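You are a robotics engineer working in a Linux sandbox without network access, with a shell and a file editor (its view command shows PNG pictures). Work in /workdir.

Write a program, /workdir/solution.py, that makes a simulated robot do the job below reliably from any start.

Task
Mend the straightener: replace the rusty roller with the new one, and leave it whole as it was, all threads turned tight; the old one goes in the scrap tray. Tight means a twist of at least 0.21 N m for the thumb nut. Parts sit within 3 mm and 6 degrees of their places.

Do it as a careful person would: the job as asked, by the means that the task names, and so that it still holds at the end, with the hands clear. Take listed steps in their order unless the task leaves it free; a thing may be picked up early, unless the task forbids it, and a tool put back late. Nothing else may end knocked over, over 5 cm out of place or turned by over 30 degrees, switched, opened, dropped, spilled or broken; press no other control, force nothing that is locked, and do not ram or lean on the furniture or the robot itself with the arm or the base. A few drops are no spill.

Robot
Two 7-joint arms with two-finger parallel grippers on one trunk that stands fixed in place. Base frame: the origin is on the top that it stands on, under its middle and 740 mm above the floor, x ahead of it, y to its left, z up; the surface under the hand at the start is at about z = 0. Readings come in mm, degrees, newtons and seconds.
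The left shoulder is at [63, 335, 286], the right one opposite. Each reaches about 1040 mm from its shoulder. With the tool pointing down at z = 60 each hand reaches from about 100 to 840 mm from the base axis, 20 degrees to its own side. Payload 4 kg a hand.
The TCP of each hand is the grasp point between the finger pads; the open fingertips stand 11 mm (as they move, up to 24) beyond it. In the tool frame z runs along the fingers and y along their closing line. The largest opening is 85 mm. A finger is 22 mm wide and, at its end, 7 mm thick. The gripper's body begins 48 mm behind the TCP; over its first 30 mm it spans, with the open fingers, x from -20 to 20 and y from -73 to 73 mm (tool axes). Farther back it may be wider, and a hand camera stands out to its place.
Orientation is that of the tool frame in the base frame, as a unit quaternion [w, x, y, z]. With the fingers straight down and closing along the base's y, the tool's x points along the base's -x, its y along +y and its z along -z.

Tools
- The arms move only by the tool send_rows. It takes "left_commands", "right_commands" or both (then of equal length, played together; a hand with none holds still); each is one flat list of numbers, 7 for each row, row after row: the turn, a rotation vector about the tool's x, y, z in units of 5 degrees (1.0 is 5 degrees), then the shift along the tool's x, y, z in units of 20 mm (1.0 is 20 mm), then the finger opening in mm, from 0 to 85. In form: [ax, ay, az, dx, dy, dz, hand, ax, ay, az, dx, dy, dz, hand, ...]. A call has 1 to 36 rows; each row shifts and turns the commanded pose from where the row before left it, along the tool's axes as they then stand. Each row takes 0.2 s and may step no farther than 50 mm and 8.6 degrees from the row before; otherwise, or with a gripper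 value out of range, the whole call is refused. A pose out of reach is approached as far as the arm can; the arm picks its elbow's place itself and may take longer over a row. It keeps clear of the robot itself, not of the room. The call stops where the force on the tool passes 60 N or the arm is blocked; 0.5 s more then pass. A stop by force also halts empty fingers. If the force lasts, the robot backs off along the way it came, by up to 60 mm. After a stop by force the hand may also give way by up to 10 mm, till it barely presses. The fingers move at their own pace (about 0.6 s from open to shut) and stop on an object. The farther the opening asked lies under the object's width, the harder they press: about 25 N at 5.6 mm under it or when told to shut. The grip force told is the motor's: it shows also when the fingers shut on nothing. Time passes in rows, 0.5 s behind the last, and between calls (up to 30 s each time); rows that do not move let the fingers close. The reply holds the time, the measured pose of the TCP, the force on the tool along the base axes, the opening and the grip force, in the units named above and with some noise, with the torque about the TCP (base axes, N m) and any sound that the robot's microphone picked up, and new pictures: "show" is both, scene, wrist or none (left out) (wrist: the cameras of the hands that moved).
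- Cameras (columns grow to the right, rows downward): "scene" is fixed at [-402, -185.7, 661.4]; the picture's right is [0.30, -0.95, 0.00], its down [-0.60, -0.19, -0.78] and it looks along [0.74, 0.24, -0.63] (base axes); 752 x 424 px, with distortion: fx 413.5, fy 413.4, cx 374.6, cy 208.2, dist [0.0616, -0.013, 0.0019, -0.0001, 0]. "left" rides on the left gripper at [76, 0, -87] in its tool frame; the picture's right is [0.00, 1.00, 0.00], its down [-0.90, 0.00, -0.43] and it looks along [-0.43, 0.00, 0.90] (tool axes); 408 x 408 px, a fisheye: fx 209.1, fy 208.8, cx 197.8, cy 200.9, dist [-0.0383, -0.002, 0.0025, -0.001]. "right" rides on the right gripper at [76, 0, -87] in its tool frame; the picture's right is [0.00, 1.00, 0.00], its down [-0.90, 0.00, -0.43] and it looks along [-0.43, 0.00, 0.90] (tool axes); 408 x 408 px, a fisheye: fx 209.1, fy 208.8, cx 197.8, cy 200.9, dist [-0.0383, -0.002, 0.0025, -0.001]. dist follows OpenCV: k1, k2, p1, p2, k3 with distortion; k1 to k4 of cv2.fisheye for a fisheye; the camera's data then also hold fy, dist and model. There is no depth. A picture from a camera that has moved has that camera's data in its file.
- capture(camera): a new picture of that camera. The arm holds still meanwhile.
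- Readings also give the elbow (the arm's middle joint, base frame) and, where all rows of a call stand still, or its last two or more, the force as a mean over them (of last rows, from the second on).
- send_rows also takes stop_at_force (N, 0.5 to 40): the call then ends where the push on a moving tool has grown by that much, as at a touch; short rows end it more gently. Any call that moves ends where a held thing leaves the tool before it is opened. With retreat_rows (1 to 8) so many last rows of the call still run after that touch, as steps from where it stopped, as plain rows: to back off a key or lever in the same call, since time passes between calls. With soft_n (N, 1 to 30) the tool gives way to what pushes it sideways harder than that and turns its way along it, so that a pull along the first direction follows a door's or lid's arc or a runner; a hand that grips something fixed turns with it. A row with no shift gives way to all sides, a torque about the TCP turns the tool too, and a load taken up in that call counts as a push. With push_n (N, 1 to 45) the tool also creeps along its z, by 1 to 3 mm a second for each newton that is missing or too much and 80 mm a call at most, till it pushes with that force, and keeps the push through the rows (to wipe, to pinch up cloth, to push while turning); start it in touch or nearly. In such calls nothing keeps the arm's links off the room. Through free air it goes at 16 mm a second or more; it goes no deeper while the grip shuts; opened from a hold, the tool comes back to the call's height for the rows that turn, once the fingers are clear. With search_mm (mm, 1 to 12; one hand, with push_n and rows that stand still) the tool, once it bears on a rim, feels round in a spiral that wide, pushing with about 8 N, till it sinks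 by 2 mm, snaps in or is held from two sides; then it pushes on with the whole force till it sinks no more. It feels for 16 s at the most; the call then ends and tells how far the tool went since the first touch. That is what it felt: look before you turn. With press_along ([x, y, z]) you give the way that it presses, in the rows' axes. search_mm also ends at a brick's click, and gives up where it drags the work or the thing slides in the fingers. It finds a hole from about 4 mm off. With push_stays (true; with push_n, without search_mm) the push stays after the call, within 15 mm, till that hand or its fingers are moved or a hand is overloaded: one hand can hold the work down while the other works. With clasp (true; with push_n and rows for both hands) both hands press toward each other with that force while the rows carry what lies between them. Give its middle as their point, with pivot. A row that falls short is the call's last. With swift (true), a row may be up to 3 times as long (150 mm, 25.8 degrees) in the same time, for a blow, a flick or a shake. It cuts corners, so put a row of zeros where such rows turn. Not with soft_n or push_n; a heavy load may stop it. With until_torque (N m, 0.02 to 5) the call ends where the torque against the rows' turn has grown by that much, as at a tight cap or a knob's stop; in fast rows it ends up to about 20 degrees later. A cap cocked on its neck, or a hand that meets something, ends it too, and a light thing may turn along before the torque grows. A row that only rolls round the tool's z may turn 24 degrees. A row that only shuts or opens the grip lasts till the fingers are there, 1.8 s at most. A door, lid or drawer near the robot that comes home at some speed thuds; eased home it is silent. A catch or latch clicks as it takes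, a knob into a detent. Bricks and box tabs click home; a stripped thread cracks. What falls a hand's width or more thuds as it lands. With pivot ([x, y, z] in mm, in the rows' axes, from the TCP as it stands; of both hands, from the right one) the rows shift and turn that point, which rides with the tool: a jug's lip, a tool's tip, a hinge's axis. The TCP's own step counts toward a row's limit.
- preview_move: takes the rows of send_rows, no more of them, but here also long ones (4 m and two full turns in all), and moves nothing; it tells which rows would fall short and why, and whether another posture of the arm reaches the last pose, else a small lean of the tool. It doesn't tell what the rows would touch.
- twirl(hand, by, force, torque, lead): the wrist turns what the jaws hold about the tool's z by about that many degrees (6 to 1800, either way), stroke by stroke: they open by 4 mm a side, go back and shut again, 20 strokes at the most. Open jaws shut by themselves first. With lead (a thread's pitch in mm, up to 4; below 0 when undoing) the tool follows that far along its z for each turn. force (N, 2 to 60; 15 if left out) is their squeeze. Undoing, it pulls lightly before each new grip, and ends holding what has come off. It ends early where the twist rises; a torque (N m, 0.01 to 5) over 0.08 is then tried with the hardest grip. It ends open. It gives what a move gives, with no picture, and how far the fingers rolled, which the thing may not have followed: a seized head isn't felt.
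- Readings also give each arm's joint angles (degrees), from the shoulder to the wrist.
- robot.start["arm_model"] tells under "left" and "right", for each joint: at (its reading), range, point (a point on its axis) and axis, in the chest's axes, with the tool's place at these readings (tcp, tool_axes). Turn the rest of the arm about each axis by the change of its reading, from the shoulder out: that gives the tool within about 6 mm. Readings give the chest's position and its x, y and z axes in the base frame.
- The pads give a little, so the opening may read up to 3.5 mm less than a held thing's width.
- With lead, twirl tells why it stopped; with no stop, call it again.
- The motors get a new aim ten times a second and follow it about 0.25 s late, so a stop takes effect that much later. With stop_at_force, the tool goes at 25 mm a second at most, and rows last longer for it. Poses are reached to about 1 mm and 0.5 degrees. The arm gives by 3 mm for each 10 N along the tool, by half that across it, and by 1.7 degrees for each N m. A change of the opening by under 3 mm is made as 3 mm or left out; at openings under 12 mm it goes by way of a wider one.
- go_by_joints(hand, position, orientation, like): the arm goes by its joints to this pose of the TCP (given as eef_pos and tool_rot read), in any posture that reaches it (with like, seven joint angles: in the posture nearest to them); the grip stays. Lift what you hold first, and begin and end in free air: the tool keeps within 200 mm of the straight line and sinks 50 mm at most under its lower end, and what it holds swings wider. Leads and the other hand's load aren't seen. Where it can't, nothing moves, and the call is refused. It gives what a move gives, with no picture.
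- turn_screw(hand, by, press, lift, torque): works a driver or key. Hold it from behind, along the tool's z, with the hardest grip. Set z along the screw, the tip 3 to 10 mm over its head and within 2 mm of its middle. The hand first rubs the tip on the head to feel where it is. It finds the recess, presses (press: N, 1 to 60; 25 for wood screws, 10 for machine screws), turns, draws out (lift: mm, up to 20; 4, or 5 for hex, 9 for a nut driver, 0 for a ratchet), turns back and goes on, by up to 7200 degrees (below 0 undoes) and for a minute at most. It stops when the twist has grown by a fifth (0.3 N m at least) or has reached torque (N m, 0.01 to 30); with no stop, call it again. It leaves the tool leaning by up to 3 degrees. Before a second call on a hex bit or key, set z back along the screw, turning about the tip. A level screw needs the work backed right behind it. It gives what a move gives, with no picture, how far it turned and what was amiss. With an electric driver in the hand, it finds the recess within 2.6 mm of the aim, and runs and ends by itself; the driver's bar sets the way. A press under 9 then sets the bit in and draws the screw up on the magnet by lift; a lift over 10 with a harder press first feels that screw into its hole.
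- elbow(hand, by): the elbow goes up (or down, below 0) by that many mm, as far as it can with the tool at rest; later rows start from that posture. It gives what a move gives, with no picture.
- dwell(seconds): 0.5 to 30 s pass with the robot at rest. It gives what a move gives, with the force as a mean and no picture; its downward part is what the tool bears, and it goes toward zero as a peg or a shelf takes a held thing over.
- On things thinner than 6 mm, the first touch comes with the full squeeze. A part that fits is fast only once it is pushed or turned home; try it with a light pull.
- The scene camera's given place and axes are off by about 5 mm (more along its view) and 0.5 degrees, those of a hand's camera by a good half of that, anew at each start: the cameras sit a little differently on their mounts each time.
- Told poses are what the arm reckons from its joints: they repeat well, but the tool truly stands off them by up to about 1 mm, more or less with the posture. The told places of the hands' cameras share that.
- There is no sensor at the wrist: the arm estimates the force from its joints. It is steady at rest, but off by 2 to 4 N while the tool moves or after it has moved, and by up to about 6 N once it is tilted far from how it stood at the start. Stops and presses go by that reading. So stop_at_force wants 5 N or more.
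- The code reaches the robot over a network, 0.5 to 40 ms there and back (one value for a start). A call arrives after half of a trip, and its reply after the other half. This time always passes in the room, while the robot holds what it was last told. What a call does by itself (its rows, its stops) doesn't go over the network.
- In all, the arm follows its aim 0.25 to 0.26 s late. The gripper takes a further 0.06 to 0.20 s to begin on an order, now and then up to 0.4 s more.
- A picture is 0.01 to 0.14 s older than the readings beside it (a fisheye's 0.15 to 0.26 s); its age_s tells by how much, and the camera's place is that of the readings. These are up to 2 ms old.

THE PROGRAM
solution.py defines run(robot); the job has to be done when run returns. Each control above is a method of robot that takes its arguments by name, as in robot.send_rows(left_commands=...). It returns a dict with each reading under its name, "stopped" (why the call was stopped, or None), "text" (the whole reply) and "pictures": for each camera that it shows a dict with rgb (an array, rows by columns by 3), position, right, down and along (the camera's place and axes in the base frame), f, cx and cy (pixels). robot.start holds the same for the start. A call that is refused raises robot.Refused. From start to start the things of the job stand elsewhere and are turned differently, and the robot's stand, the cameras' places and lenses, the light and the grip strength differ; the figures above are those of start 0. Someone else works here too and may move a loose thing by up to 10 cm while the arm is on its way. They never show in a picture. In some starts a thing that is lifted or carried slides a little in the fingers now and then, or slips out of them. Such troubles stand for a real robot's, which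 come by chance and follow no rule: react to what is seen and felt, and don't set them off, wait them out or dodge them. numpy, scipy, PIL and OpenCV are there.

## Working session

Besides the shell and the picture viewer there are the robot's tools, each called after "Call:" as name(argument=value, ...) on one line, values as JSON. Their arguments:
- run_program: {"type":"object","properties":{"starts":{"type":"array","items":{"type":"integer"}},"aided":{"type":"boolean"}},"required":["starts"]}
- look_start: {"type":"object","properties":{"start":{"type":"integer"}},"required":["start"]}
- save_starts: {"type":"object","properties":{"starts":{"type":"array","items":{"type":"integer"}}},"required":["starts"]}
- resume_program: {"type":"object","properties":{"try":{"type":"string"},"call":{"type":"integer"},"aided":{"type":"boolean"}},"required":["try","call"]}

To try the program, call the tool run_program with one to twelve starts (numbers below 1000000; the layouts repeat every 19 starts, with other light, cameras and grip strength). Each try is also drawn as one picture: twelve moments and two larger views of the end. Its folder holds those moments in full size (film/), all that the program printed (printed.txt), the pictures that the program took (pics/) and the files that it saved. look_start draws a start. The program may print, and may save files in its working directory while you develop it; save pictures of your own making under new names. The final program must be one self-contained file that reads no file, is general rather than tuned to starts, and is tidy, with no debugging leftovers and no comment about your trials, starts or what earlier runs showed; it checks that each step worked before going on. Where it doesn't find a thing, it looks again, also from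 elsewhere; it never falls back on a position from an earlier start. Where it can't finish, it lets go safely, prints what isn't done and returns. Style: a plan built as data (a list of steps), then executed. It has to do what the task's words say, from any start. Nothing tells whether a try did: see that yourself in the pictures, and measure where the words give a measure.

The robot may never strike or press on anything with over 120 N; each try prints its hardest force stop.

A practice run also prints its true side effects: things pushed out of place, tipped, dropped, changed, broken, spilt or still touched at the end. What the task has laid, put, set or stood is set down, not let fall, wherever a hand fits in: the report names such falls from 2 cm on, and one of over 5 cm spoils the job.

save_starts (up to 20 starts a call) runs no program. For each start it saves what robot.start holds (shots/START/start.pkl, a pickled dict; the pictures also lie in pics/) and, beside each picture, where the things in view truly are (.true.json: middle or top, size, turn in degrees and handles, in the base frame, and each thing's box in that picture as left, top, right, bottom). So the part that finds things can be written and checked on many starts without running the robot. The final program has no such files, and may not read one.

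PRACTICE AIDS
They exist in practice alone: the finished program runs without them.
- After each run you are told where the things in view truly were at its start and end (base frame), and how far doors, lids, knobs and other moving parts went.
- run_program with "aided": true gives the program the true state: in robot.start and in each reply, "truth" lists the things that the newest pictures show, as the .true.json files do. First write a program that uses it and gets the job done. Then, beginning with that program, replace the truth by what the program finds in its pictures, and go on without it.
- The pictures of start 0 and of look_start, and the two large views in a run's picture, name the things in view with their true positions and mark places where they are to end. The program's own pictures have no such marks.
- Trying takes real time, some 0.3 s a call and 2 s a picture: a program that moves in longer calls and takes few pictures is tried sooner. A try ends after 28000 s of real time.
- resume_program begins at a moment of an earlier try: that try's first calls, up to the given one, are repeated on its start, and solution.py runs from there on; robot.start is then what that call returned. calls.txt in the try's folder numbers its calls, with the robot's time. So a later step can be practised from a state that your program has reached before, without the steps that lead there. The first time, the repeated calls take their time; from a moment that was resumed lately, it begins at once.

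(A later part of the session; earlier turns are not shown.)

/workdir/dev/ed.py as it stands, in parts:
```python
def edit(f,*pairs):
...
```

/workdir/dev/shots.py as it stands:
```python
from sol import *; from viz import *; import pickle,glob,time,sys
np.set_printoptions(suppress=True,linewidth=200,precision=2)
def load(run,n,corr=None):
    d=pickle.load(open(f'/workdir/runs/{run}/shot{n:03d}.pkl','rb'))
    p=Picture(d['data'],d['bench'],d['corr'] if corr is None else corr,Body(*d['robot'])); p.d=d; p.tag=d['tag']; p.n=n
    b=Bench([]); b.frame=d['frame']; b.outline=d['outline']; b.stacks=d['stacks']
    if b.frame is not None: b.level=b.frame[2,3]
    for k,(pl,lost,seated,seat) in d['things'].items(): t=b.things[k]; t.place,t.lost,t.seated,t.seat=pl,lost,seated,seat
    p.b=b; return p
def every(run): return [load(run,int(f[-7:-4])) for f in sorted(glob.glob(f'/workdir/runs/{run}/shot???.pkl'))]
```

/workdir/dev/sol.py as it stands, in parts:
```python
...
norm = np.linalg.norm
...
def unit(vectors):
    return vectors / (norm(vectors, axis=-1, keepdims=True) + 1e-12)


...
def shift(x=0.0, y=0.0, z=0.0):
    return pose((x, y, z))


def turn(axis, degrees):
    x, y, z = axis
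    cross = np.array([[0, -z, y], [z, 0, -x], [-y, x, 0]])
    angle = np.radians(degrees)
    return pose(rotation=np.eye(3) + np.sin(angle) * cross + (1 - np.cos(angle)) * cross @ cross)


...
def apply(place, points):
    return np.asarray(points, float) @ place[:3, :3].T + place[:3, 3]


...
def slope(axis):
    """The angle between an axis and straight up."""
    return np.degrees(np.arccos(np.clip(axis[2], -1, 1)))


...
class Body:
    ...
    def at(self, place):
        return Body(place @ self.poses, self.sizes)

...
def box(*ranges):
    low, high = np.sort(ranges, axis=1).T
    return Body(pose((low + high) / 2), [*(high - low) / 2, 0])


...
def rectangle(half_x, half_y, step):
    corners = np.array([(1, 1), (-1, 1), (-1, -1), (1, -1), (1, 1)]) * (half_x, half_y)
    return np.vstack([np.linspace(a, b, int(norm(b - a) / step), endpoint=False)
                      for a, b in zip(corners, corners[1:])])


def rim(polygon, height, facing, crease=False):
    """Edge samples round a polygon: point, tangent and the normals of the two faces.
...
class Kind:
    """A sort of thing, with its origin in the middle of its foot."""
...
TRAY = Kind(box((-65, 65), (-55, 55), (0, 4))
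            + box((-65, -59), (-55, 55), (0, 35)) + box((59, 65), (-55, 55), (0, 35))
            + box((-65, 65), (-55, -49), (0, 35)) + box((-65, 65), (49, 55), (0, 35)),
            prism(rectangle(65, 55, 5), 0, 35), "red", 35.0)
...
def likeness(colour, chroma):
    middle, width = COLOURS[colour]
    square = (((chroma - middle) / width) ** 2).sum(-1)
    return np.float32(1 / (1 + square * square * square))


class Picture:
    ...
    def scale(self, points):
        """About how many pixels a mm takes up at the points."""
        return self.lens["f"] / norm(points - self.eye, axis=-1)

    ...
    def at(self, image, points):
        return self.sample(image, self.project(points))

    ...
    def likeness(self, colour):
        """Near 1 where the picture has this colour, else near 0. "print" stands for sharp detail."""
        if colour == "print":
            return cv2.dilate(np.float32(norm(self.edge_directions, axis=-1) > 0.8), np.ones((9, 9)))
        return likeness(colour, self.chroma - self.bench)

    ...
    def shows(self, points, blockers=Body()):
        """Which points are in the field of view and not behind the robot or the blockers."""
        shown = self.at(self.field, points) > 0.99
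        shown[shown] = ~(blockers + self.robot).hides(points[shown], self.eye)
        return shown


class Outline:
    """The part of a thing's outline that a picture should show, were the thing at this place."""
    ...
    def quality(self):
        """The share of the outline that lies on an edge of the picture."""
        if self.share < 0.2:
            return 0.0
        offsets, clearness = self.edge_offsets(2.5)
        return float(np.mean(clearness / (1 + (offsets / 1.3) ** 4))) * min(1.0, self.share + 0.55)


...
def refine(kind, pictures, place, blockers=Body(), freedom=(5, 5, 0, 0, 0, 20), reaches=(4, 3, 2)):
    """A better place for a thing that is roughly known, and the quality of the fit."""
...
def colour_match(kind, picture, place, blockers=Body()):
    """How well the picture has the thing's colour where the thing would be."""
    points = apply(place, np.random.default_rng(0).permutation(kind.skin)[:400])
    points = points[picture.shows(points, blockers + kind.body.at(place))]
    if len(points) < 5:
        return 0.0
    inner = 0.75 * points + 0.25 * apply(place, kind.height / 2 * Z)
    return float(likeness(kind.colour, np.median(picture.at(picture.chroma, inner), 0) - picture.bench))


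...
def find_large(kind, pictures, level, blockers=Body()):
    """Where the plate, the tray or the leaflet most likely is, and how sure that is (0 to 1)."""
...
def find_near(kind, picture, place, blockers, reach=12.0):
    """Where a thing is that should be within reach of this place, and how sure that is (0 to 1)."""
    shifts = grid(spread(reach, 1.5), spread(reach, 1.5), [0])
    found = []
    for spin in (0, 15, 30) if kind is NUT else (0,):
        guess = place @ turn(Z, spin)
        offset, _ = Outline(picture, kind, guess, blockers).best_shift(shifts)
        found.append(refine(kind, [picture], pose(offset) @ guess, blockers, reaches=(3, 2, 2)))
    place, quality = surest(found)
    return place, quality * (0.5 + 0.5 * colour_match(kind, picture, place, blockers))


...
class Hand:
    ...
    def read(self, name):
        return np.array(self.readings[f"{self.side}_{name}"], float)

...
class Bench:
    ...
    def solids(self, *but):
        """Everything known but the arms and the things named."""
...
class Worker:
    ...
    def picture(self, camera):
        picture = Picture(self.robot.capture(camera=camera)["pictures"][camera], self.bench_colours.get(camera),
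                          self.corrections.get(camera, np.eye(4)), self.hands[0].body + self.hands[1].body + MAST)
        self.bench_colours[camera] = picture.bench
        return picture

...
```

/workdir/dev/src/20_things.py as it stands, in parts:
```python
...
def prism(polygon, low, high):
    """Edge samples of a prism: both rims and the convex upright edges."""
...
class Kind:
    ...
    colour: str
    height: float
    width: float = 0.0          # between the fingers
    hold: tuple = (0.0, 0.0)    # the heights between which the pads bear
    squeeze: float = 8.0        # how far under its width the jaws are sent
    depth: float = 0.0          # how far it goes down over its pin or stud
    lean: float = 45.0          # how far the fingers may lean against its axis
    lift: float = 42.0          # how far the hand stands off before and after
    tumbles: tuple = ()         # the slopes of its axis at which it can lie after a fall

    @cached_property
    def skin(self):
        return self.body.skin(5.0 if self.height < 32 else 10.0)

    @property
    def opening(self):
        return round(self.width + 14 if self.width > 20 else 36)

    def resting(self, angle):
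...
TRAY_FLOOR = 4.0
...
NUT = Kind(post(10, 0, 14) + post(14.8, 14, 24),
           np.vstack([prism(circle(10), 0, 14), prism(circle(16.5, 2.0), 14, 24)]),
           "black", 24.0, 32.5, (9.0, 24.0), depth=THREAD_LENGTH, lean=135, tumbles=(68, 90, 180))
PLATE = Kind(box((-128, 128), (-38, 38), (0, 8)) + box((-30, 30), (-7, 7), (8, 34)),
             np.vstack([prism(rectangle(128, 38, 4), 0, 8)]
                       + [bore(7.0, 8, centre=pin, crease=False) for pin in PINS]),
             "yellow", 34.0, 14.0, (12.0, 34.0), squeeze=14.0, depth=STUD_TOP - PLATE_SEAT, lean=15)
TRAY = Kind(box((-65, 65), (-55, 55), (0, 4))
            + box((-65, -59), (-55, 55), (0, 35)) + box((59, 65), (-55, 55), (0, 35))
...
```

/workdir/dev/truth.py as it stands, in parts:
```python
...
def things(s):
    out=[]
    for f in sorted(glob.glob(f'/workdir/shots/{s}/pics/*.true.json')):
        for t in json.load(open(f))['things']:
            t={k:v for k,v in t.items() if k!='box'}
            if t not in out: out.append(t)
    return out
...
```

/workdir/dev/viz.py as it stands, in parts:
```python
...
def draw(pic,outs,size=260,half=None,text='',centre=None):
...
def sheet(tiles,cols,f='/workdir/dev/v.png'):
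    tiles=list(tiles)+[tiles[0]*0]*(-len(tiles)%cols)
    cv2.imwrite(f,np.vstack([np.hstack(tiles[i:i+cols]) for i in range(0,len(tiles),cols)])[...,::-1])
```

```bash
cd /workdir/dev && grep -h "DROP\|search \|found \|While" ../runs/023_start9/log.txt ../runs/023_start10/log.txt ../runs/023_start11/log.txt | grep -v "slipped\|keep still\|can move" | sed 's/array//; s/  */ /g' | cut -c1-140
```

```text
 search leaflet False [3, 4, 5, 0, 1, 2] (([ 442.9 , -241.32, 0. ]), 0) sure 0.93 cpu 1.2
 found leaflet [ 442.9 -241.32 -4. ] 
 search tray False [6, 7, 8, 9, 3, 4, 5, 0, 1, 2] (([521.61, 136.65, 0. ]), 0) sure 0.83 cpu 1.0
 found tray [521.61 136.65 -8.1 ] err [-1.39 1.65 0.4 ] tilt 0/0
 search new roller False [6, 7, 8, 9, 3, 4, 5, 0, 1, 2] (([ 73.14, -71.66, 0. ]), 0) sure 0.91 cpu 1.6
 found new roller [ 73.14 -71.66 -8.1 ] err [-1.86 -2.66 -0.1 ] tilt 0/0
DROP first washer [389.76 114.81 77.6 ]
 search first washer True [16] (([393.5 , 114.44, 0. ]), 0) sure 0.85 cpu 0.7
 search first washer True [17, 16] (([393.33, 114.53, 0. ]), 0) sure 0.77 cpu 0.7
 found first washer [393.33 114.53 -8.1 ] err [0.33 0.53 0.4 ] tilt 0/0
DROP collar [411.71 53.56 69.3 ]
 search tray False [35] (([524.59, 135.31, 0. ]), 0) sure 0.83 cpu 0.1
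 found tray [524.59 135.31 -8.1 ] 
 search collar True [35] (([417.4 , 48.36, 0. ]), 0) sure 0.80 cpu 1.0
 search collar True [36, 35] (([417.59, 48.88, 0. ]), 0) sure 0.90 cpu 0.8
 found collar [417.59 48.88 -8.1 ] err [-0.41 0.88 0.4 ] tilt 0/0
While trying to fit the new roller: the new roller does not go onto its seat
 search first washer False [61] (([255.25, -85.52, 0. ]), 0) sure 0.41 cpu 0.5
 search first washer False [62, 63] (([392.85, 113.33, 0. ]), 0) sure 0.73 cpu 1.9
 found first washer [392.85 113.33 -8.1 ] err [-0.15 -0.67 0.4 ] tilt 0/0
 search first washer False [64] (([254.27, -84.53, 0. ]), 0) sure 0.42 cpu 0.5
 search first washer False [65, 66] (([392.44, 113.12, 0. ]), 0) sure 0.74 cpu 1.7
 found first washer [392.44 113.12 -8.1 ] err [-0.56 -0.88 0.4 ] tilt 0/0
 search first washer False [67] (([393.28, 114.23, 0. ]), 0) sure 0.40 cpu 0.4
 search first washer False [68, 69] (([392.92, 113.54, 0. ]), 0) sure 0.73 cpu 1.7
 found first washer [392.92 113.54 -8.1 ] err [-0.08 -0.46 0.4 ] tilt 0/0
 search first washer False [70] (([393.11, 113.88, 0. ]), 0) sure 0.44 cpu 0.4
 search first washer False [71, 72] (([392.64, 113.82, 0. ]), 0) sure 0.69 cpu 1.7
 found first washer [392.64 113.82 -8.1 ] err [-0.36 -0.18 0.4 ] tilt 0/0
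 search first washer False [74] (([393.33, 114.07, 0. ]), 0) sure 0.46 cpu 0.4
 search first washer False [75, 76] (([392.66, 113.7 , 0. ]), 0) sure 0.71 cpu 1.5
 found first washer [392.66 113.7 -8.1 ] err [-0.34 -0.3 0.4 ] tilt 0/0
 search first washer False [77] (([393.47, 113.78, 0. ]), 0) sure 0.41 cpu 0.3
 search first washer False [78, 79] (([392.51, 113.31, 0. ]), 0) sure 0.71 cpu 1.7
 found first washer [392.51 113.31 -8.1 ] err [-0.49 -0.69 0.4 ] tilt 0/0
 search first washer False [80] (([392.95, 114.22, 0. ]), 0) sure 0.44 cpu 0.4
 search first washer False [81, 82] (([392.64, 113.47, 0. ]), 0) sure 0.69 cpu 1.7
 found first washer [392.64 113.47 -8.1 ] err [-0.36 -0.53 0.4 ] tilt 0/0
 search first washer False [83] (([255.42, -85.38, 0. ]), 0) sure 0.42 cpu 0.4
 search first washer False [84, 85] (([392.8 , 113.96, 0. ]), 0) sure 0.68 cpu 1.7
 found first washer [392.8 113.96 -8.1 ] err [-0.2 -0.04 0.4 ] tilt 0/0
 search tray False [86] (([521.59, 123.26, 0. ]), 0) sure 0.51 cpu 0.1
 found tray [521.59 123.26 -8.1 ] 
 search first washer False [87] (([392.82, 113.95, 0. ]), 0) sure 0.41 cpu 0.4
 search first washer False [88, 89] (([392.42, 113.37, 0. ]), 0) sure 0.65 cpu 1.7
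 found first washer [392.42 113.37 -8.1 ] err [-0.58 -0.63 0.4 ] tilt 0/0
 search first washer False [90] (([252.52, -83.08, 0. ]), 0) sure 0.45 cpu 0.4
 search first washer False [91, 92] (([392.78, 113.79, 0. ]), 0) sure 0.66 cpu 1.6
 found first washer [392.78 113.79 -8.1 ] err [-0.22 -0.21 0.4 ] tilt 0/0
 search first washer False [93] (([255.04, -86.14, 0. ]), 0) sure 0.44 cpu 0.4
 search first washer False [94, 95] (([392.55, 113.7 , 0. ]), 0) sure 0.70 cpu 1.6
 found first washer [392.55 113.7 -8.1 ] err [-0.45 -0.3 0.4 ] tilt 0/0
 search first washer False [96] (([ 12.57, -136.54, 0. ]), 0) sure 0.47 cpu 0.3
 search first washer False [97, 98] (([392.82, 113.62, 0. ]), 0) sure 0.68 cpu 1.5
 found first washer [392.82 113.62 -8.1 ] err [-0.18 -0.38 0.4 ] tilt 0/0
 search first washer False [100] (([ 10.66, -137.14, 0. ]), 0) sure 0.45 cpu 0.3
 search first washer False [101, 102] (([392.86, 113.27, 0. ]), 0) sure 0.70 cpu 1.5
 found first washer [392.86 113.27 -8.1 ] err [-0.14 -0.73 0.4 ] tilt 0/0
 search first washer False [103] (([421.12, 229.4 , 0. ]), 0) sure 0.39 cpu 0.4
 search first washer False [104, 105] (([392.89, 113.61, 0. ]), 0) sure 0.67 cpu 1.5
 found first washer [392.89 113.61 -8.1 ] err [-0.11 -0.39 0.4 ] tilt 0/0
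 search first washer False [106] (([255.16, -85.44, 0. ]), 0) sure 0.44 cpu 0.3
 search first washer False [107, 108] (([392.56, 113.36, 0. ]), 0) sure 0.75 cpu 1.5
 found first washer [392.56 113.36 -8.1 ] err [-0.44 -0.64 0.4 ] tilt 0/0
 search first washer False [109] (([393.24, 114.07, 0. ]), 0) sure 0.43 cpu 0.3
 search first washer False [110, 111] (([392.11, 113.43, 0. ]), 0) sure 0.73 cpu 1.4
 found first washer [392.11 113.43 -8.1 ] err [-0.89 -0.57 0.4 ] tilt 0/0
 search first washer False [113] (([252.41, -82.35, 0. ]), 0) sure 0.43 cpu 0.3
 search first washer False [114, 115] (([392.73, 113.27, 0. ]), 0) sure 0.73 cpu 1.4
 found first washer [392.73 113.27 -8.1 ] err [-0.27 -0.73 0.4 ] tilt 0/0
 search first washer False [116] (([392.93, 113.77, 0. ]), 0) sure 0.41 cpu 0.4
 search first washer False [117, 118] (([392.34, 113.4 , 0. ]), 0) sure 0.73 cpu 1.6
 found first washer [392.34 113.4 -8.1 ] err [-0.66 -0.6 0.4 ] tilt 0/0
 search first washer False [119] (([393.49, 113.89, 0. ]), 0) sure 0.43 cpu 0.3
 search first washer False [120, 121] (([392.29, 113.31, 0. ]), 0) sure 0.73 cpu 1.5
 found first washer [392.29 113.31 -8.1 ] err [-0.71 -0.69 0.4 ] tilt 0/0
 search first washer False [122] (([255.03, -85.82, 0. ]), 0) sure 0.43 cpu 0.4
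 search first washer False [123, 124] (([392.83, 113.28, 0. ]), 0) sure 0.69 cpu 1.6
 found first washer [392.83 113.28 -8.1 ] err [-0.17 -0.72 0.4 ] tilt 0/0
 search first washer False [126] (([255.4 , -85.64, 0. ]), 0) sure 0.42 cpu 0.4
 search first washer False [127, 128] (([392.44, 113.2 , 0. ]), 0) sure 0.72 cpu 1.7
 found first washer [392.44 113.2 -8.1 ] err [-0.56 -0.8 0.4 ] tilt 0/0
 search first washer False [129] (([252.96, -83.3 , 0. ]), 0) sure 0.45 cpu 0.4
 search first washer False [130, 131] (([392.62, 113.39, 0. ]), 0) sure 0.72 cpu 1.6
 found first washer [392.62 113.39 -8.1 ] err [-0.38 -0.61 0.4 ] tilt 0/0
 search first washer False [132] (([253.31, -82.49, 0. ]), 0) sure 0.45 cpu 0.3
 search first washer False [133, 134] (([392.65, 113.31, 0. ]), 0) sure 0.71 cpu 1.6
 found first washer [392.65 113.31 -8.1 ] err [-0.35 -0.69 0.4 ] tilt 0/0
 search first washer False [135] (([393.39, 113.79, 0. ]), 0) sure 0.41 cpu 0.3
 search first washer False [136, 137] (([392.6 , 113.73, 0. ]), 0) sure 0.70 cpu 1.6
 found first washer [392.6 113.73 -8.1 ] err [-0.4 -0.27 0.4 ] tilt 0/0
 search leaflet False [3, 4, 5, 0, 1, 2] (([ 616.41, -121.26, 0. ]), 0) sure 0.93 cpu 1.3
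 found leaflet [ 616.41 -121.26 -4. ] err [ 5.41 0.74 -0.5 ] tilt 0/0
 search tray False [6, 7, 8, 9, 3, 4, 5, 0, 1, 2] (([423.62, 214.37, 0. ]), 0) sure 0.93 cpu 0.8
 found tray [423.62 214.37 -3.2 ] err [-2.38 2.37 0.3 ] tilt 0/0
 search new roller False [6, 7, 8, 9, 3, 4, 5, 0, 1, 2] (([ 143.54, -139.38, 0. ]), 0) sure 0.90 cpu 3.8
 found new roller [ 143.54 -139.38 -3.2 ] err [-4.46 0.62 0.8 ] tilt 0/0
DROP first washer [265.07 8.6 79.1 ]
 search first washer True [16] (([264.44, 7.83, 0. ]), 0) sure 0.86 cpu 0.9
 search first washer True [17, 16] (([264.55, 7.91, 0. ]), 0) sure 0.92 cpu 0.8
 found first washer [264.55 7.91 -3.2 ] err [ 0.55 -0.09 0.3 ] tilt 0/0
DROP second washer [ 291.38 -270.73 92.6 ]
 search second washer True [25] (([ 290.97, -270.66, 67.5 ]), 0) sure 0.91 cpu 0.7
 search second washer True [26, 25] (([ 290.82, -270.81, 67.5 ]), 0) sure 0.94 cpu 0.7
 found second washer [ 291.09 -270.23 64.3 ] err [ 0.09 0.77 -0.2 ] tilt 0/1
DROP second washer [ 291.26 -271.03 100.6 ]
 search second washer True [30] (([ 291.64, -269.78, 67.5 ]), 0) sure 0.89 cpu 0.7
 search second washer True [31, 30] (([ 291.53, -269.96, 67.5 ]), 0) sure 0.93 cpu 0.8
 found second washer [ 291.09 -270.23 64.3 ] err [ 0.09 -0.23 -0.2 ] tilt 0/1
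DROP plate [ 313.74 -158.62 85.59]
 search plate True [39] (([ 315.58, -158.86, 59.5 ]), 0) sure 0.74 cpu 0.4
 search plate True [40, 39] (([ 315.47, -158.71, 59.5 ]), 0) sure 0.97 cpu 0.5
 found plate [ 314.47 -158.31 56.3 ] err [-0.53 0.69 0.3 ] tilt 0/1
DROP plate [ 385.5 -143.27 93.7 ]
 search plate True [44] (([ 396.24, -148.07, 0. ]), 0) sure 0.53 cpu 0.4
 search plate True [45, 44] (([ 397.23, -148.24, 0. ]), 0) sure 0.58 cpu 0.6
 found plate [ 397.23 -148.24 -3.2 ] err [-2.77 -1.24 -9.2 ] tilt 0/15
DROP collar [ 190.3 -201.78 53.59]
 search collar True [50] (([ 186.87, -199.93, 0. ]), 0) sure 0.76 cpu 1.1
 search collar True [51, 50] (([ 186.76, -200.44, 0. ]), 0) sure 0.87 cpu 1.0
 found collar [ 186.76 -200.44 -3.2 ] err [ 0.76 -0.44 0.3 ] tilt 0/0
DROP rusty roller [ 292.76 -121.54 47.9 ]
 search rusty roller True [55] (([ 293.71, -121.05, 20. ]), 0) sure 0.85 cpu 27.7
 search rusty roller True [56, 55] (([ 293.7 , -121.38, 20. ]), 0) sure 0.86 cpu 20.6
 found rusty roller [ 292.96 -121.02 16.8 ] err [-0.04 -0.02 0.8 ] tilt 0/0
 search leaflet False [3, 4, 5, 0, 1, 2] (([506.1 , 11.51, 0. ]), 0) sure 0.84 cpu 1.2
 found leaflet [506.1 11.51 -4. ] err [0.1 2.51 3.5 ] tilt 0/0
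While trying to measure the straightener: the views of the plate do not agree
 search tray False [11, 12, 13, 14, 3, 4, 5, 0, 1, 2] (([348.53, 372.5 , 0. ]), 0) sure 0.91 cpu 0.8
 found tray [348.53 372.5 -7.5 ] err [-4.47 1.5 -0. ] tilt 0/0
 search new roller False [11, 12, 13, 14, 3, 4, 5, 0, 1, 2] (([106.01, 16.52, 0. ]), 0) sure 0.89 cpu 3.7
 found new roller [106.01 16.52 -7.5 ] err [-4.99 -1.48 0.5 ] tilt 0/0
DROP first nut [192.03 220.38 72.38]
 search first nut True [17] (([ 87.2 , 115.86, 16.5 ]), 90) sure 0.47 cpu 41.7
 search first nut True [18, 17] (([154.54, 276.4 , 0. ]), 0) sure 0.68 cpu 68.0
 found first nut [154.54 276.4 -7.5 ] err [-6.46 -4.6 -1.5 ] tilt 0/180
DROP second washer [195.11 2.12 101.4 ]
 search second washer True [30] (([193.71, 1.7 , 67.5 ]), 0) sure 0.88 cpu 0.9
 search second washer True [31, 30] (([193.76, 2. , 67.5 ]), 0) sure 0.89 cpu 0.8
 found second washer [194.54 1.03 60. ] err [ 0.54 0.03 -0.5 ] tilt 0/1
DROP rusty roller [232.5 146.89 40. ]
 search rusty roller True [48] (([232.04, 145.96, 20. ]), 0) sure 0.85 cpu 24.5
 search rusty roller True [49, 48] (([232.65, 146.34, 20. ]), 0) sure 0.87 cpu 12.9
 found rusty roller [232.01 145.86 12.5 ] err [-0.99 0.86 0.5 ] tilt 0/0
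DROP rusty roller [232.27 146.33 54. ]
 search rusty roller True [53] (([231.43, 146.11, 20. ]), 0) sure 0.85 cpu 19.7
 search rusty roller True [54, 53] (([232.21, 146.35, 20. ]), 0) sure 0.86 cpu 11.2
 found rusty roller [232.01 145.86 12.5 ] err [0.01 0.86 0.5 ] tilt 0/0
DROP rusty roller [251.6 202.92 119.8 ]
 search rusty roller True [58] (([277.53, 94.61, 26.8 ]), 90) sure 0.32 cpu 15.5
 search rusty roller True [59, 60] (([340.67, 699.91, 19.8 ]), 90) sure 0.73 cpu 40.1
While trying to put the rusty roller in the scrap tray: the left arm finds no clear way
 search rusty roller True [61] (([366.28, 682.46, 19.8 ]), 90) sure 0.71 cpu 6.7
While trying to put the rusty roller in the scrap tray: the left arm finds no clear way
 search rusty roller True [62] (([366.02, 682.25, 19.8 ]), 90) sure 0.69 cpu 6.8
While trying to put the rusty roller in the scrap tray: the left arm finds no clear way
```

```bash
cd /workdir/dev && python3 show.py size=470 023_start9 61:firstw 61 96 44:new 023_start11 18 17 023_start10 45 023_start11 62
```

```text
(no output)
```

View /workdir/dev/v.png

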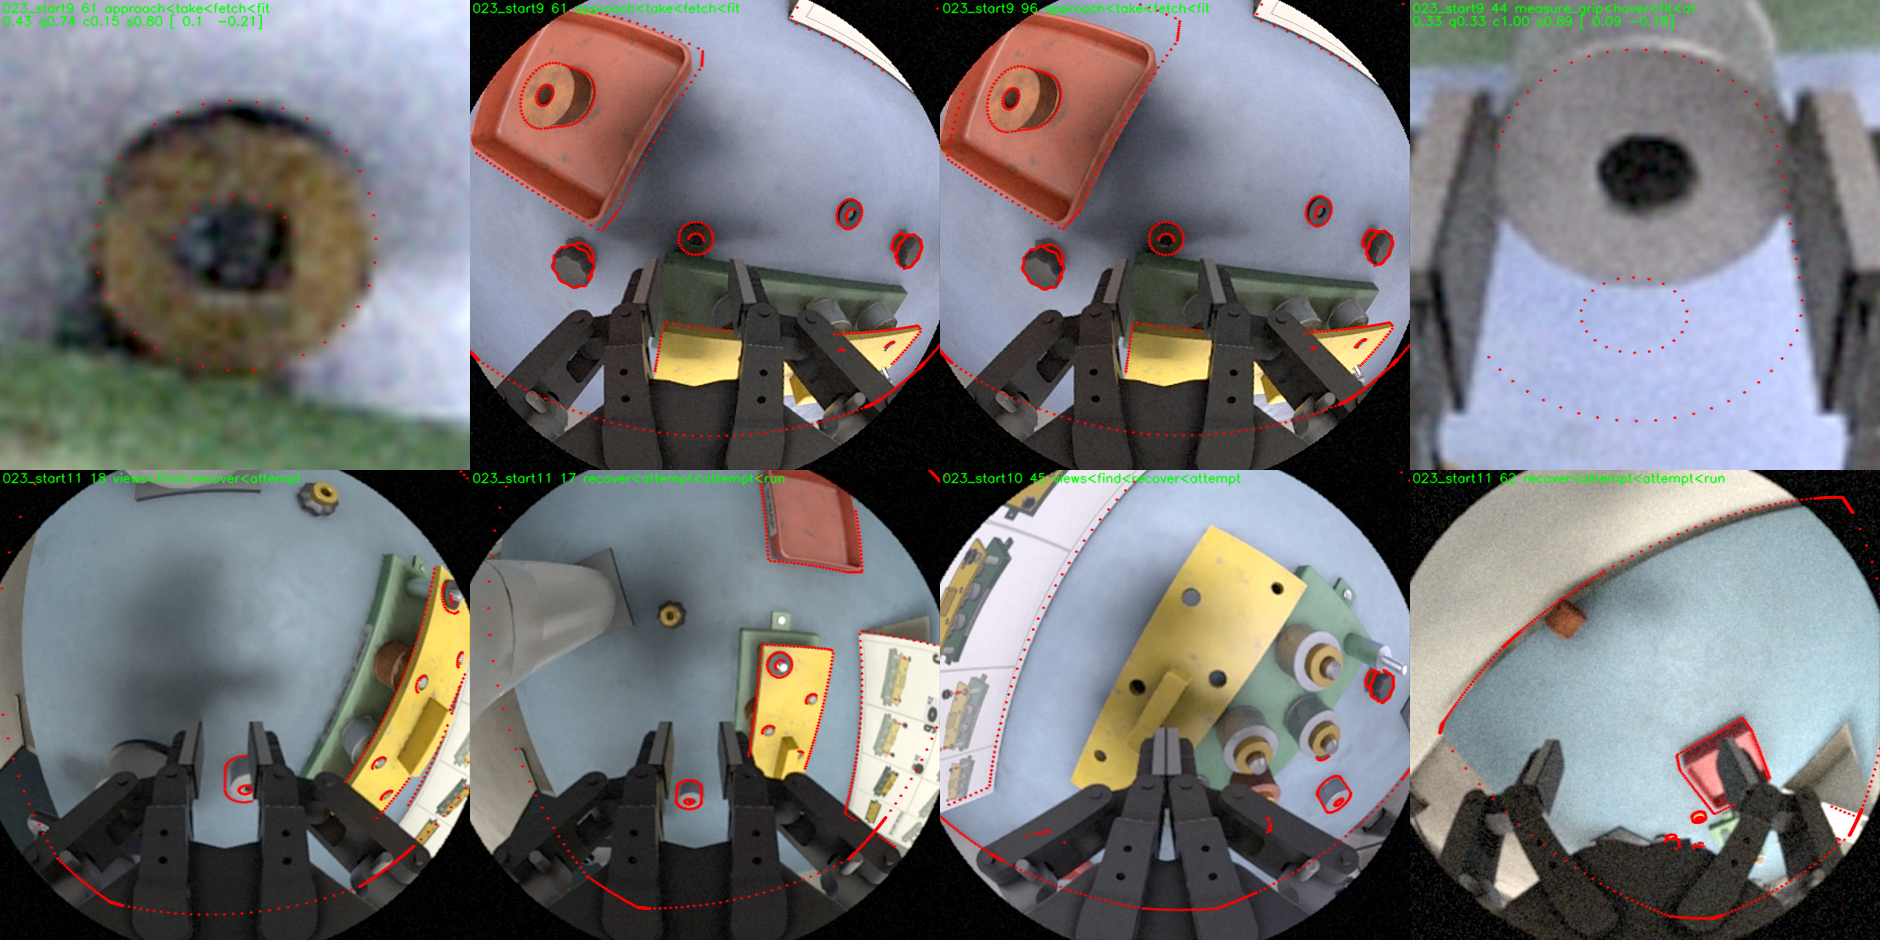

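```bash
cd /workdir/dev && cat > t.py <<'E'
from shots import *
import sol
# tray model fit
P=[]
for run in sorted(glob.glob('/workdir/runs/02[23]_start*')):
    run=run.split('/')[-1]
    for f in sorted(glob.glob(f'/workdir/runs/{run}/shot0[1-5]?.pkl'))[::2]:
        p=load(run,int(f[-7:-4])); t=p.b.things['tray']
        if p.d['camera']=='scene' or t.lost: continue
        if p.scale(t.place[:3,3])>.7 and Outline(p,TRAY,t.place,p.b.solids(t)).share>.6: P.append(p)
print(len(P)); P=P[::max(1,len(P)//24)]
def model(top,bot,inner=None):
    e=[rim(rectangle(65-top,55-top,5),35,1),rim(rectangle(65-bot,55-bot,5),0,-1)]
    if inner: e.append(rim(rectangle(65-inner,55-inner,5)[::-1],35,1,True))
    return Kind(TRAY.body,np.vstack(e),'red',35.)
for name,K in [('old',TRAY)]+[((a,b,c),model(a,b,c)) for a,b,c in[(0,0,0),(1,0,0),(1,1,0),(-1,0,0),(0,0,4),(0,0,6)]]:
    q=[refine(K,[p],p.b.things['tray'].place,p.b.solids(p.b.things['tray']),reaches=(6,4,3,2))[1] for p in P]
    print(name,np.percentile(q,[0,10,50,90]))
p=load('023_start9',61); t=p.b.things['tray']
Q=[p]+P[:16:5]
sheet([draw(p,[Outline(p,TRAY,refine(TRAY,[p],p.b.things['tray'].place,reaches=(6,4,3))[0])],620) for p in Q[:3]],3)
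E
python3 t.py
```

```text
22
old [0.24 0.32 0.58 0.87]
(0, 0, 0) [0.24 0.35 0.61 0.89]
(1, 0, 0) [0.53 0.6  0.73 0.88]
(1, 1, 0) [0.   0.61 0.77 0.93]
(-1, 0, 0) [0.23 0.33 0.56 0.72]
(0, 0, 4) [0.27 0.42 0.57 0.68]
(0, 0, 6) [0.23 0.32 0.43 0.51]
```

View /workdir/dev/v.png

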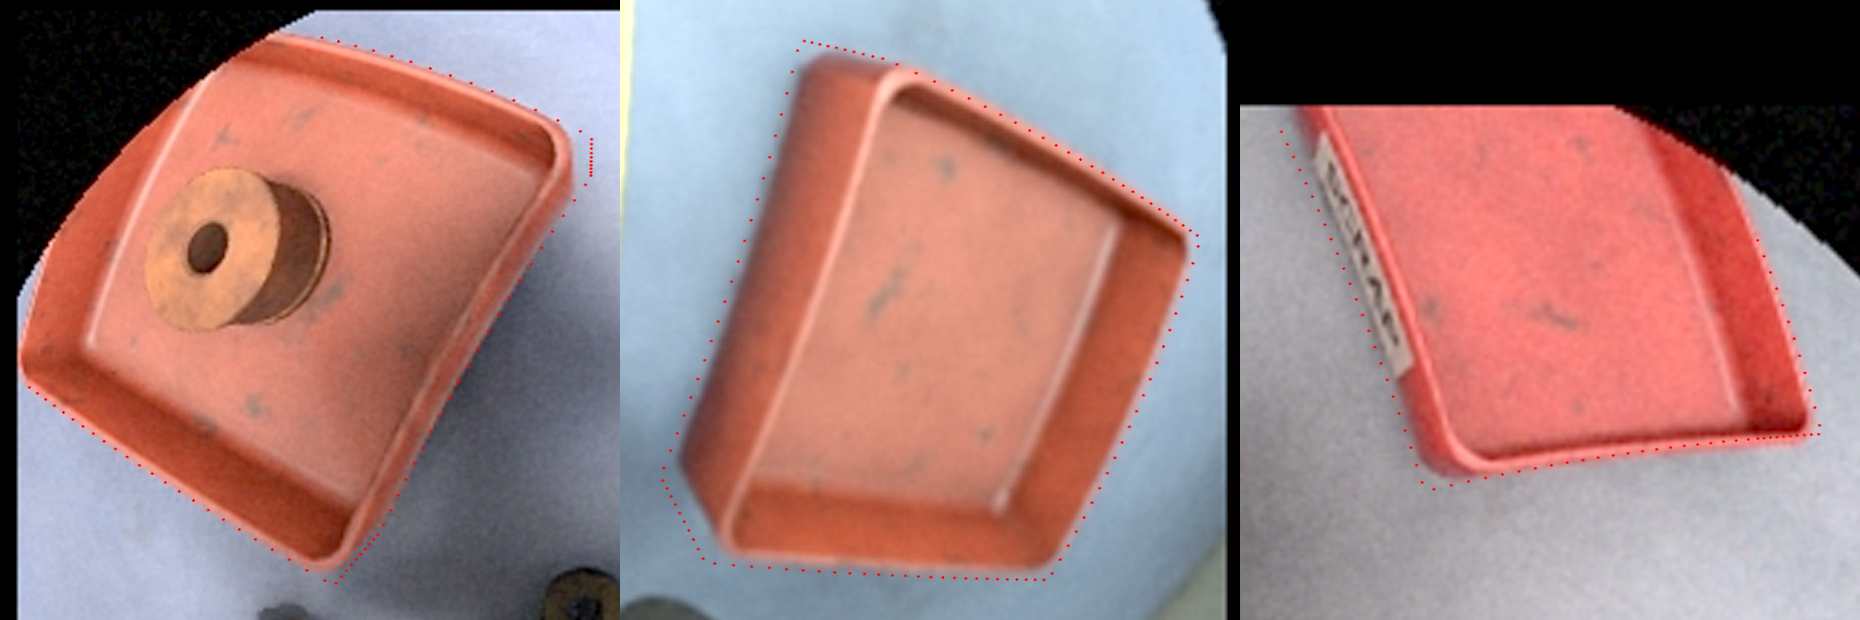

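```bash
cd /workdir/dev && python3 - <<'E'
s=open('t.py').read()
s=s[:s.index('def model')]+'''
def rr(a,b,r=7):
    P=rectangle(a,b,5); c=np.clip(P,(-a+r,-b+r),(a-r,b-r)); return c+r*unit(P-c)
def model(inset,lo,hi): return Kind(TRAY.body,prism(rr(65-inset,55-inset),lo,hi),'red',35.)
for name,K in [(a,model(*a)) for a in[(0,1,34),(.25,1,34),(.25,2,33),(.25,3,33)]]:
    q=[refine(K,[p],p.b.things['tray'].place,p.b.solids(p.b.things['tray']),reaches=(6,4,3,2))[1] for p in P]
    print(name,np.percentile(q,[0,10,50,90]))
def m2(i,lo,hi):
    a,b=65-i,55-i
    body=box((-a,a),(-b,b),(lo,4))+box((-a,6-a),(-b+3,b-3),(lo,hi))+box((a-6,a),(-b+3,b-3),(lo,hi))+box((-a+3,a-3),(-b,6-b),(lo,hi))+box((-a+3,a-3),(b-6,b),(lo,hi))
    return Kind(body,np.vstack([rim(rectangle(a,b,5),hi,1),rim(rectangle(a,b,5),lo,-1)]),'red',35.)
for name,K in [(a,m2(*a)) for a in[(1,0,35),(1,1,34),(1,2,34),(1.5,0,35),(1.5,1,34),(2,0,35),(2,0,34),(2.5,0,35)]]:
    q=[refine(K,[p],p.b.things['tray'].place,p.b.solids(p.b.things['tray']),reaches=(6,4,3,2))[1] for p in P]
    print(name,np.percentile(q,[0,10,50,90]))
'''
open('t.py','w').write(s)
E
python3 t.py
```

```text
22
(0, 1, 34) [0.5  0.53 0.73 0.92]
(0.25, 1, 34) [0.   0.52 0.74 0.83]
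(0.25, 2, 33) [0.   0.   0.62 0.96]
(0.25, 3, 33) [0.   0.   0.61 0.95]
(1, 0, 35) [0.53 0.64 0.77 0.87]
(1, 1, 34) [0.62 0.69 0.85 0.92]
(1, 2, 34) [0.59 0.65 0.84 0.92]
(1.5, 0, 35) [0.62 0.73 0.84 0.93]
(1.5, 1, 34) [0.59 0.8  0.87 0.93]
(2, 0, 35) [0.57 0.66 0.88 0.92]
(2, 0, 34) [0.56 0.69 0.86 0.93]
(2.5, 0, 35) [0.53 0.7  0.84 0.92]
```

```bash
cd /workdir/dev && cat > e.py <<'E'
from ed import edit
edit('20_things.py',
('TRAY = Kind','SHEET =','''TRAY = Kind(sum((box((57.5 * side, 63.5 * side), (-50, 50), (1, 34)) + box((-60, 60), (47.5 * side, 53.5 * side), (1, 34))
                 for side in (-1, 1)), box((-63.5, 63.5), (-53.5, 53.5), (1, TRAY_FLOOR))),
            np.vstack([rim(rectangle(63.5, 53.5, 5), 34, 1), rim(rectangle(63.5, 53.5, 5), 1, -1)]), "red", 35.0)

'''),
('''after a fall
''','''after a fall
    brass_foot: float = -1.0    # up to this height it is yellow
'''),
('tumbles=(68, 90, 180))','tumbles=(68, 90, 180), brass_foot=13.0)'),
('lift=62','lift=70'),('PLATE_SEAT, lean=15','PLATE_SEAT, lean=15, lift=46'))
edit('30_vision.py',
('    points = apply(place, np.random',None,'''    points = np.random.default_rng(0).permutation(kind.skin)[:400]
    points = points[picture.shows(apply(place, points), blockers + kind.body.at(place))]
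    chroma = picture.at(picture.chroma, apply(place, 0.75 * points + kind.height / 8 * Z)) - picture.bench
    brass = points[:, 2] < kind.brass_foot
    return sum(part.mean() * likeness(colour, np.median(chroma[part], 0))
               for colour, part in ((kind.colour, ~brass), ("yellow", brass)) if part.sum() > 4)
'''))
edit('40_finding.py',('(0.5 + 0.5 * colour_match','(0.6 + 0.4 * colour_match'))
E
python3 e.py; ./build.sh sol.py; cat > t.py <<'E'
from shots import *
import collections
R=collections.defaultdict(list)
for run in sorted(glob.glob('/workdir/runs/02[23]_start*')):
    run=run.split('/')[-1]
    for f in sorted(glob.glob(f'/workdir/runs/{run}/shot0[1-7]?.pkl')):
        p=load(run,int(f[-7:-4]))
        if p.d['camera']=='scene': continue
        tool,gap,held,grip=p.d['hands'][p.d['camera']]
        t=min([t for t in p.b.things.values() if not t.lost],key=lambda t:norm(apply(t.place,t.kind.height*Z)-apply(tool,(0,0,40))))
        if t.kind is not NUT: continue
        x,q=find_near(NUT,p,t.place,p.b.solids(t),3); o=Outline(p,NUT,x,p.b.solids(t))
        R[p.tag.split('<')[0]+('<take' if 'measure_grip<take' in p.tag else '')].append((q,o.quality(),colour_match(NUT,p,x,p.b.solids(t))))
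for k,v in R.items(): print(k,len(v),np.percentile(v,[0,10,50],axis=0).T.round(2).tolist())
for n in(17,18):
    p=load('023_start11',n); t=p.b.things['first nut']; bl=p.b.solids(t)
    r=[(round(slope(a[:3,2])),*find_near(NUT,p,shift(161,281,p.b.level)@a,bl,12)) for a in NUT.attitudes]
    print(n,{s:max((round(q,2),round(colour_match(NUT,p,x,bl),2)) for k,x,q in r if k==s) for s in(0,68,90,180)})
P=[load('023_start10',n) for n in(45,44)]; t=P[0].b.things['plate']; bl=P[0].b.solids(t)
x,q=find_large(PLATE,P,P[0].b.level,bl)
if x[:3,0]@t.place[:3,0]<0: x=x@turn(Z,180)
for rise in(0,20,40,60):
    y,q=refine(PLATE,P,shift(z=rise)@x,bl,(8,8,15,20,20,20),(12,9,6,4,3,2)); print(rise,y[:3,3],apply(y,17*Z),slope(y[:3,2]),q)
E
python3 t.py
```

```text
grasp_nut 36 [[0.72, 0.74, 0.8], [0.73, 0.76, 0.81], [0.91, 0.93, 0.95]]
measure_grip 18 [[0.44, 0.54, 0.6], [0.47, 0.57, 0.63], [0.85, 0.86, 0.88]]
release 18 [[0.67, 0.73, 0.86], [0.69, 0.76, 0.88], [0.81, 0.91, 0.94]]
approach 10 [[0.66, 0.72, 0.87], [0.67, 0.74, 0.89], [0.89, 0.93, 0.94]]
measure_grip<take 10 [[0.42, 0.45, 0.49], [0.44, 0.47, 0.52], [0.57, 0.82, 0.87]]
screw_on 8 [[0.56, 0.65, 0.74], [0.57, 0.66, 0.75], [0.94, 0.94, 0.95]]
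recover 4 [[0.92, 0.92, 0.95], [0.96, 0.96, 0.97], [0.89, 0.89, 0.95]]
views 3 [[0.74, 0.77, 0.89], [0.8, 0.82, 0.92], [0.83, 0.85, 0.93]]
measure 4 [[0.0, 0.14, 0.68], [0.0, 0.15, 0.7], [0.5, 0.59, 0.88]]
find_rust 1 [[0.87, 0.87, 0.87], [0.91, 0.91, 0.91], [0.9, 0.9, 0.9]]
17 {0: (np.float64(0.53), np.float64(0.02)), 68: (np.float64(0.42), np.float64(0.25)), 90: (np.float64(0.43), np.float64(0.96)), 180: (np.float64(0.69), np.float64(0.41))}
18 {0: (np.float64(0.77), np.float64(0.9)), 68: (np.float64(0.73), np.float64(0.74)), 90: (np.float64(0.6), np.float64(1.0)), 180: (np.float64(0.7), np.float64(1.0))}
0 [ 396.05 -145.85    6.32] [ 400.47 -145.87   22.73] 15.06041588122658 0.9604498847546828
20 [ 396.06 -145.85    6.36] [ 400.49 -145.87   22.78] 15.103084870903142 0.9611149497616749
40 [ 397.8  -144.57   20.92] [ 406.11 -142.79   35.64] 30.002281914371125 0.5299486470099563
60 [ 396.43 -150.7    40.63] [ 397.26 -149.69   57.58] 4.412674827074453 0.29448175768802665
```

```bash
cd /workdir/dev && cat > t.py <<'E'
from shots import *
import collections,sol
P=[]
for run in sorted(glob.glob('/workdir/runs/02[23]_start*')):
    run=run.split('/')[-1]
    for f in sorted(glob.glob(f'/workdir/runs/{run}/shot0[1-7]?.pkl')):
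        d=pickle.load(open(f,'rb'))
        if d['camera']=='scene' or not d['tag'].startswith('measure_grip'): continue
        tool,gap,held,grip=d['hands'][d['camera']]
        if held and 'nut' in held:
            p=load(run,int(f[-7:-4])); p.t=p.b.things[held]; p.bl=p.b.solids(p.t); p.x,p.q=find_near(NUT,p,p.t.place,p.bl,3); P.append(p)
sheet([draw(p,[Outline(p,NUT,p.x,p.bl)],470,text='%.2f'%p.q) for p in P[::3][:8]],4)
E
python3 t.py
```

```text
(no output)
```

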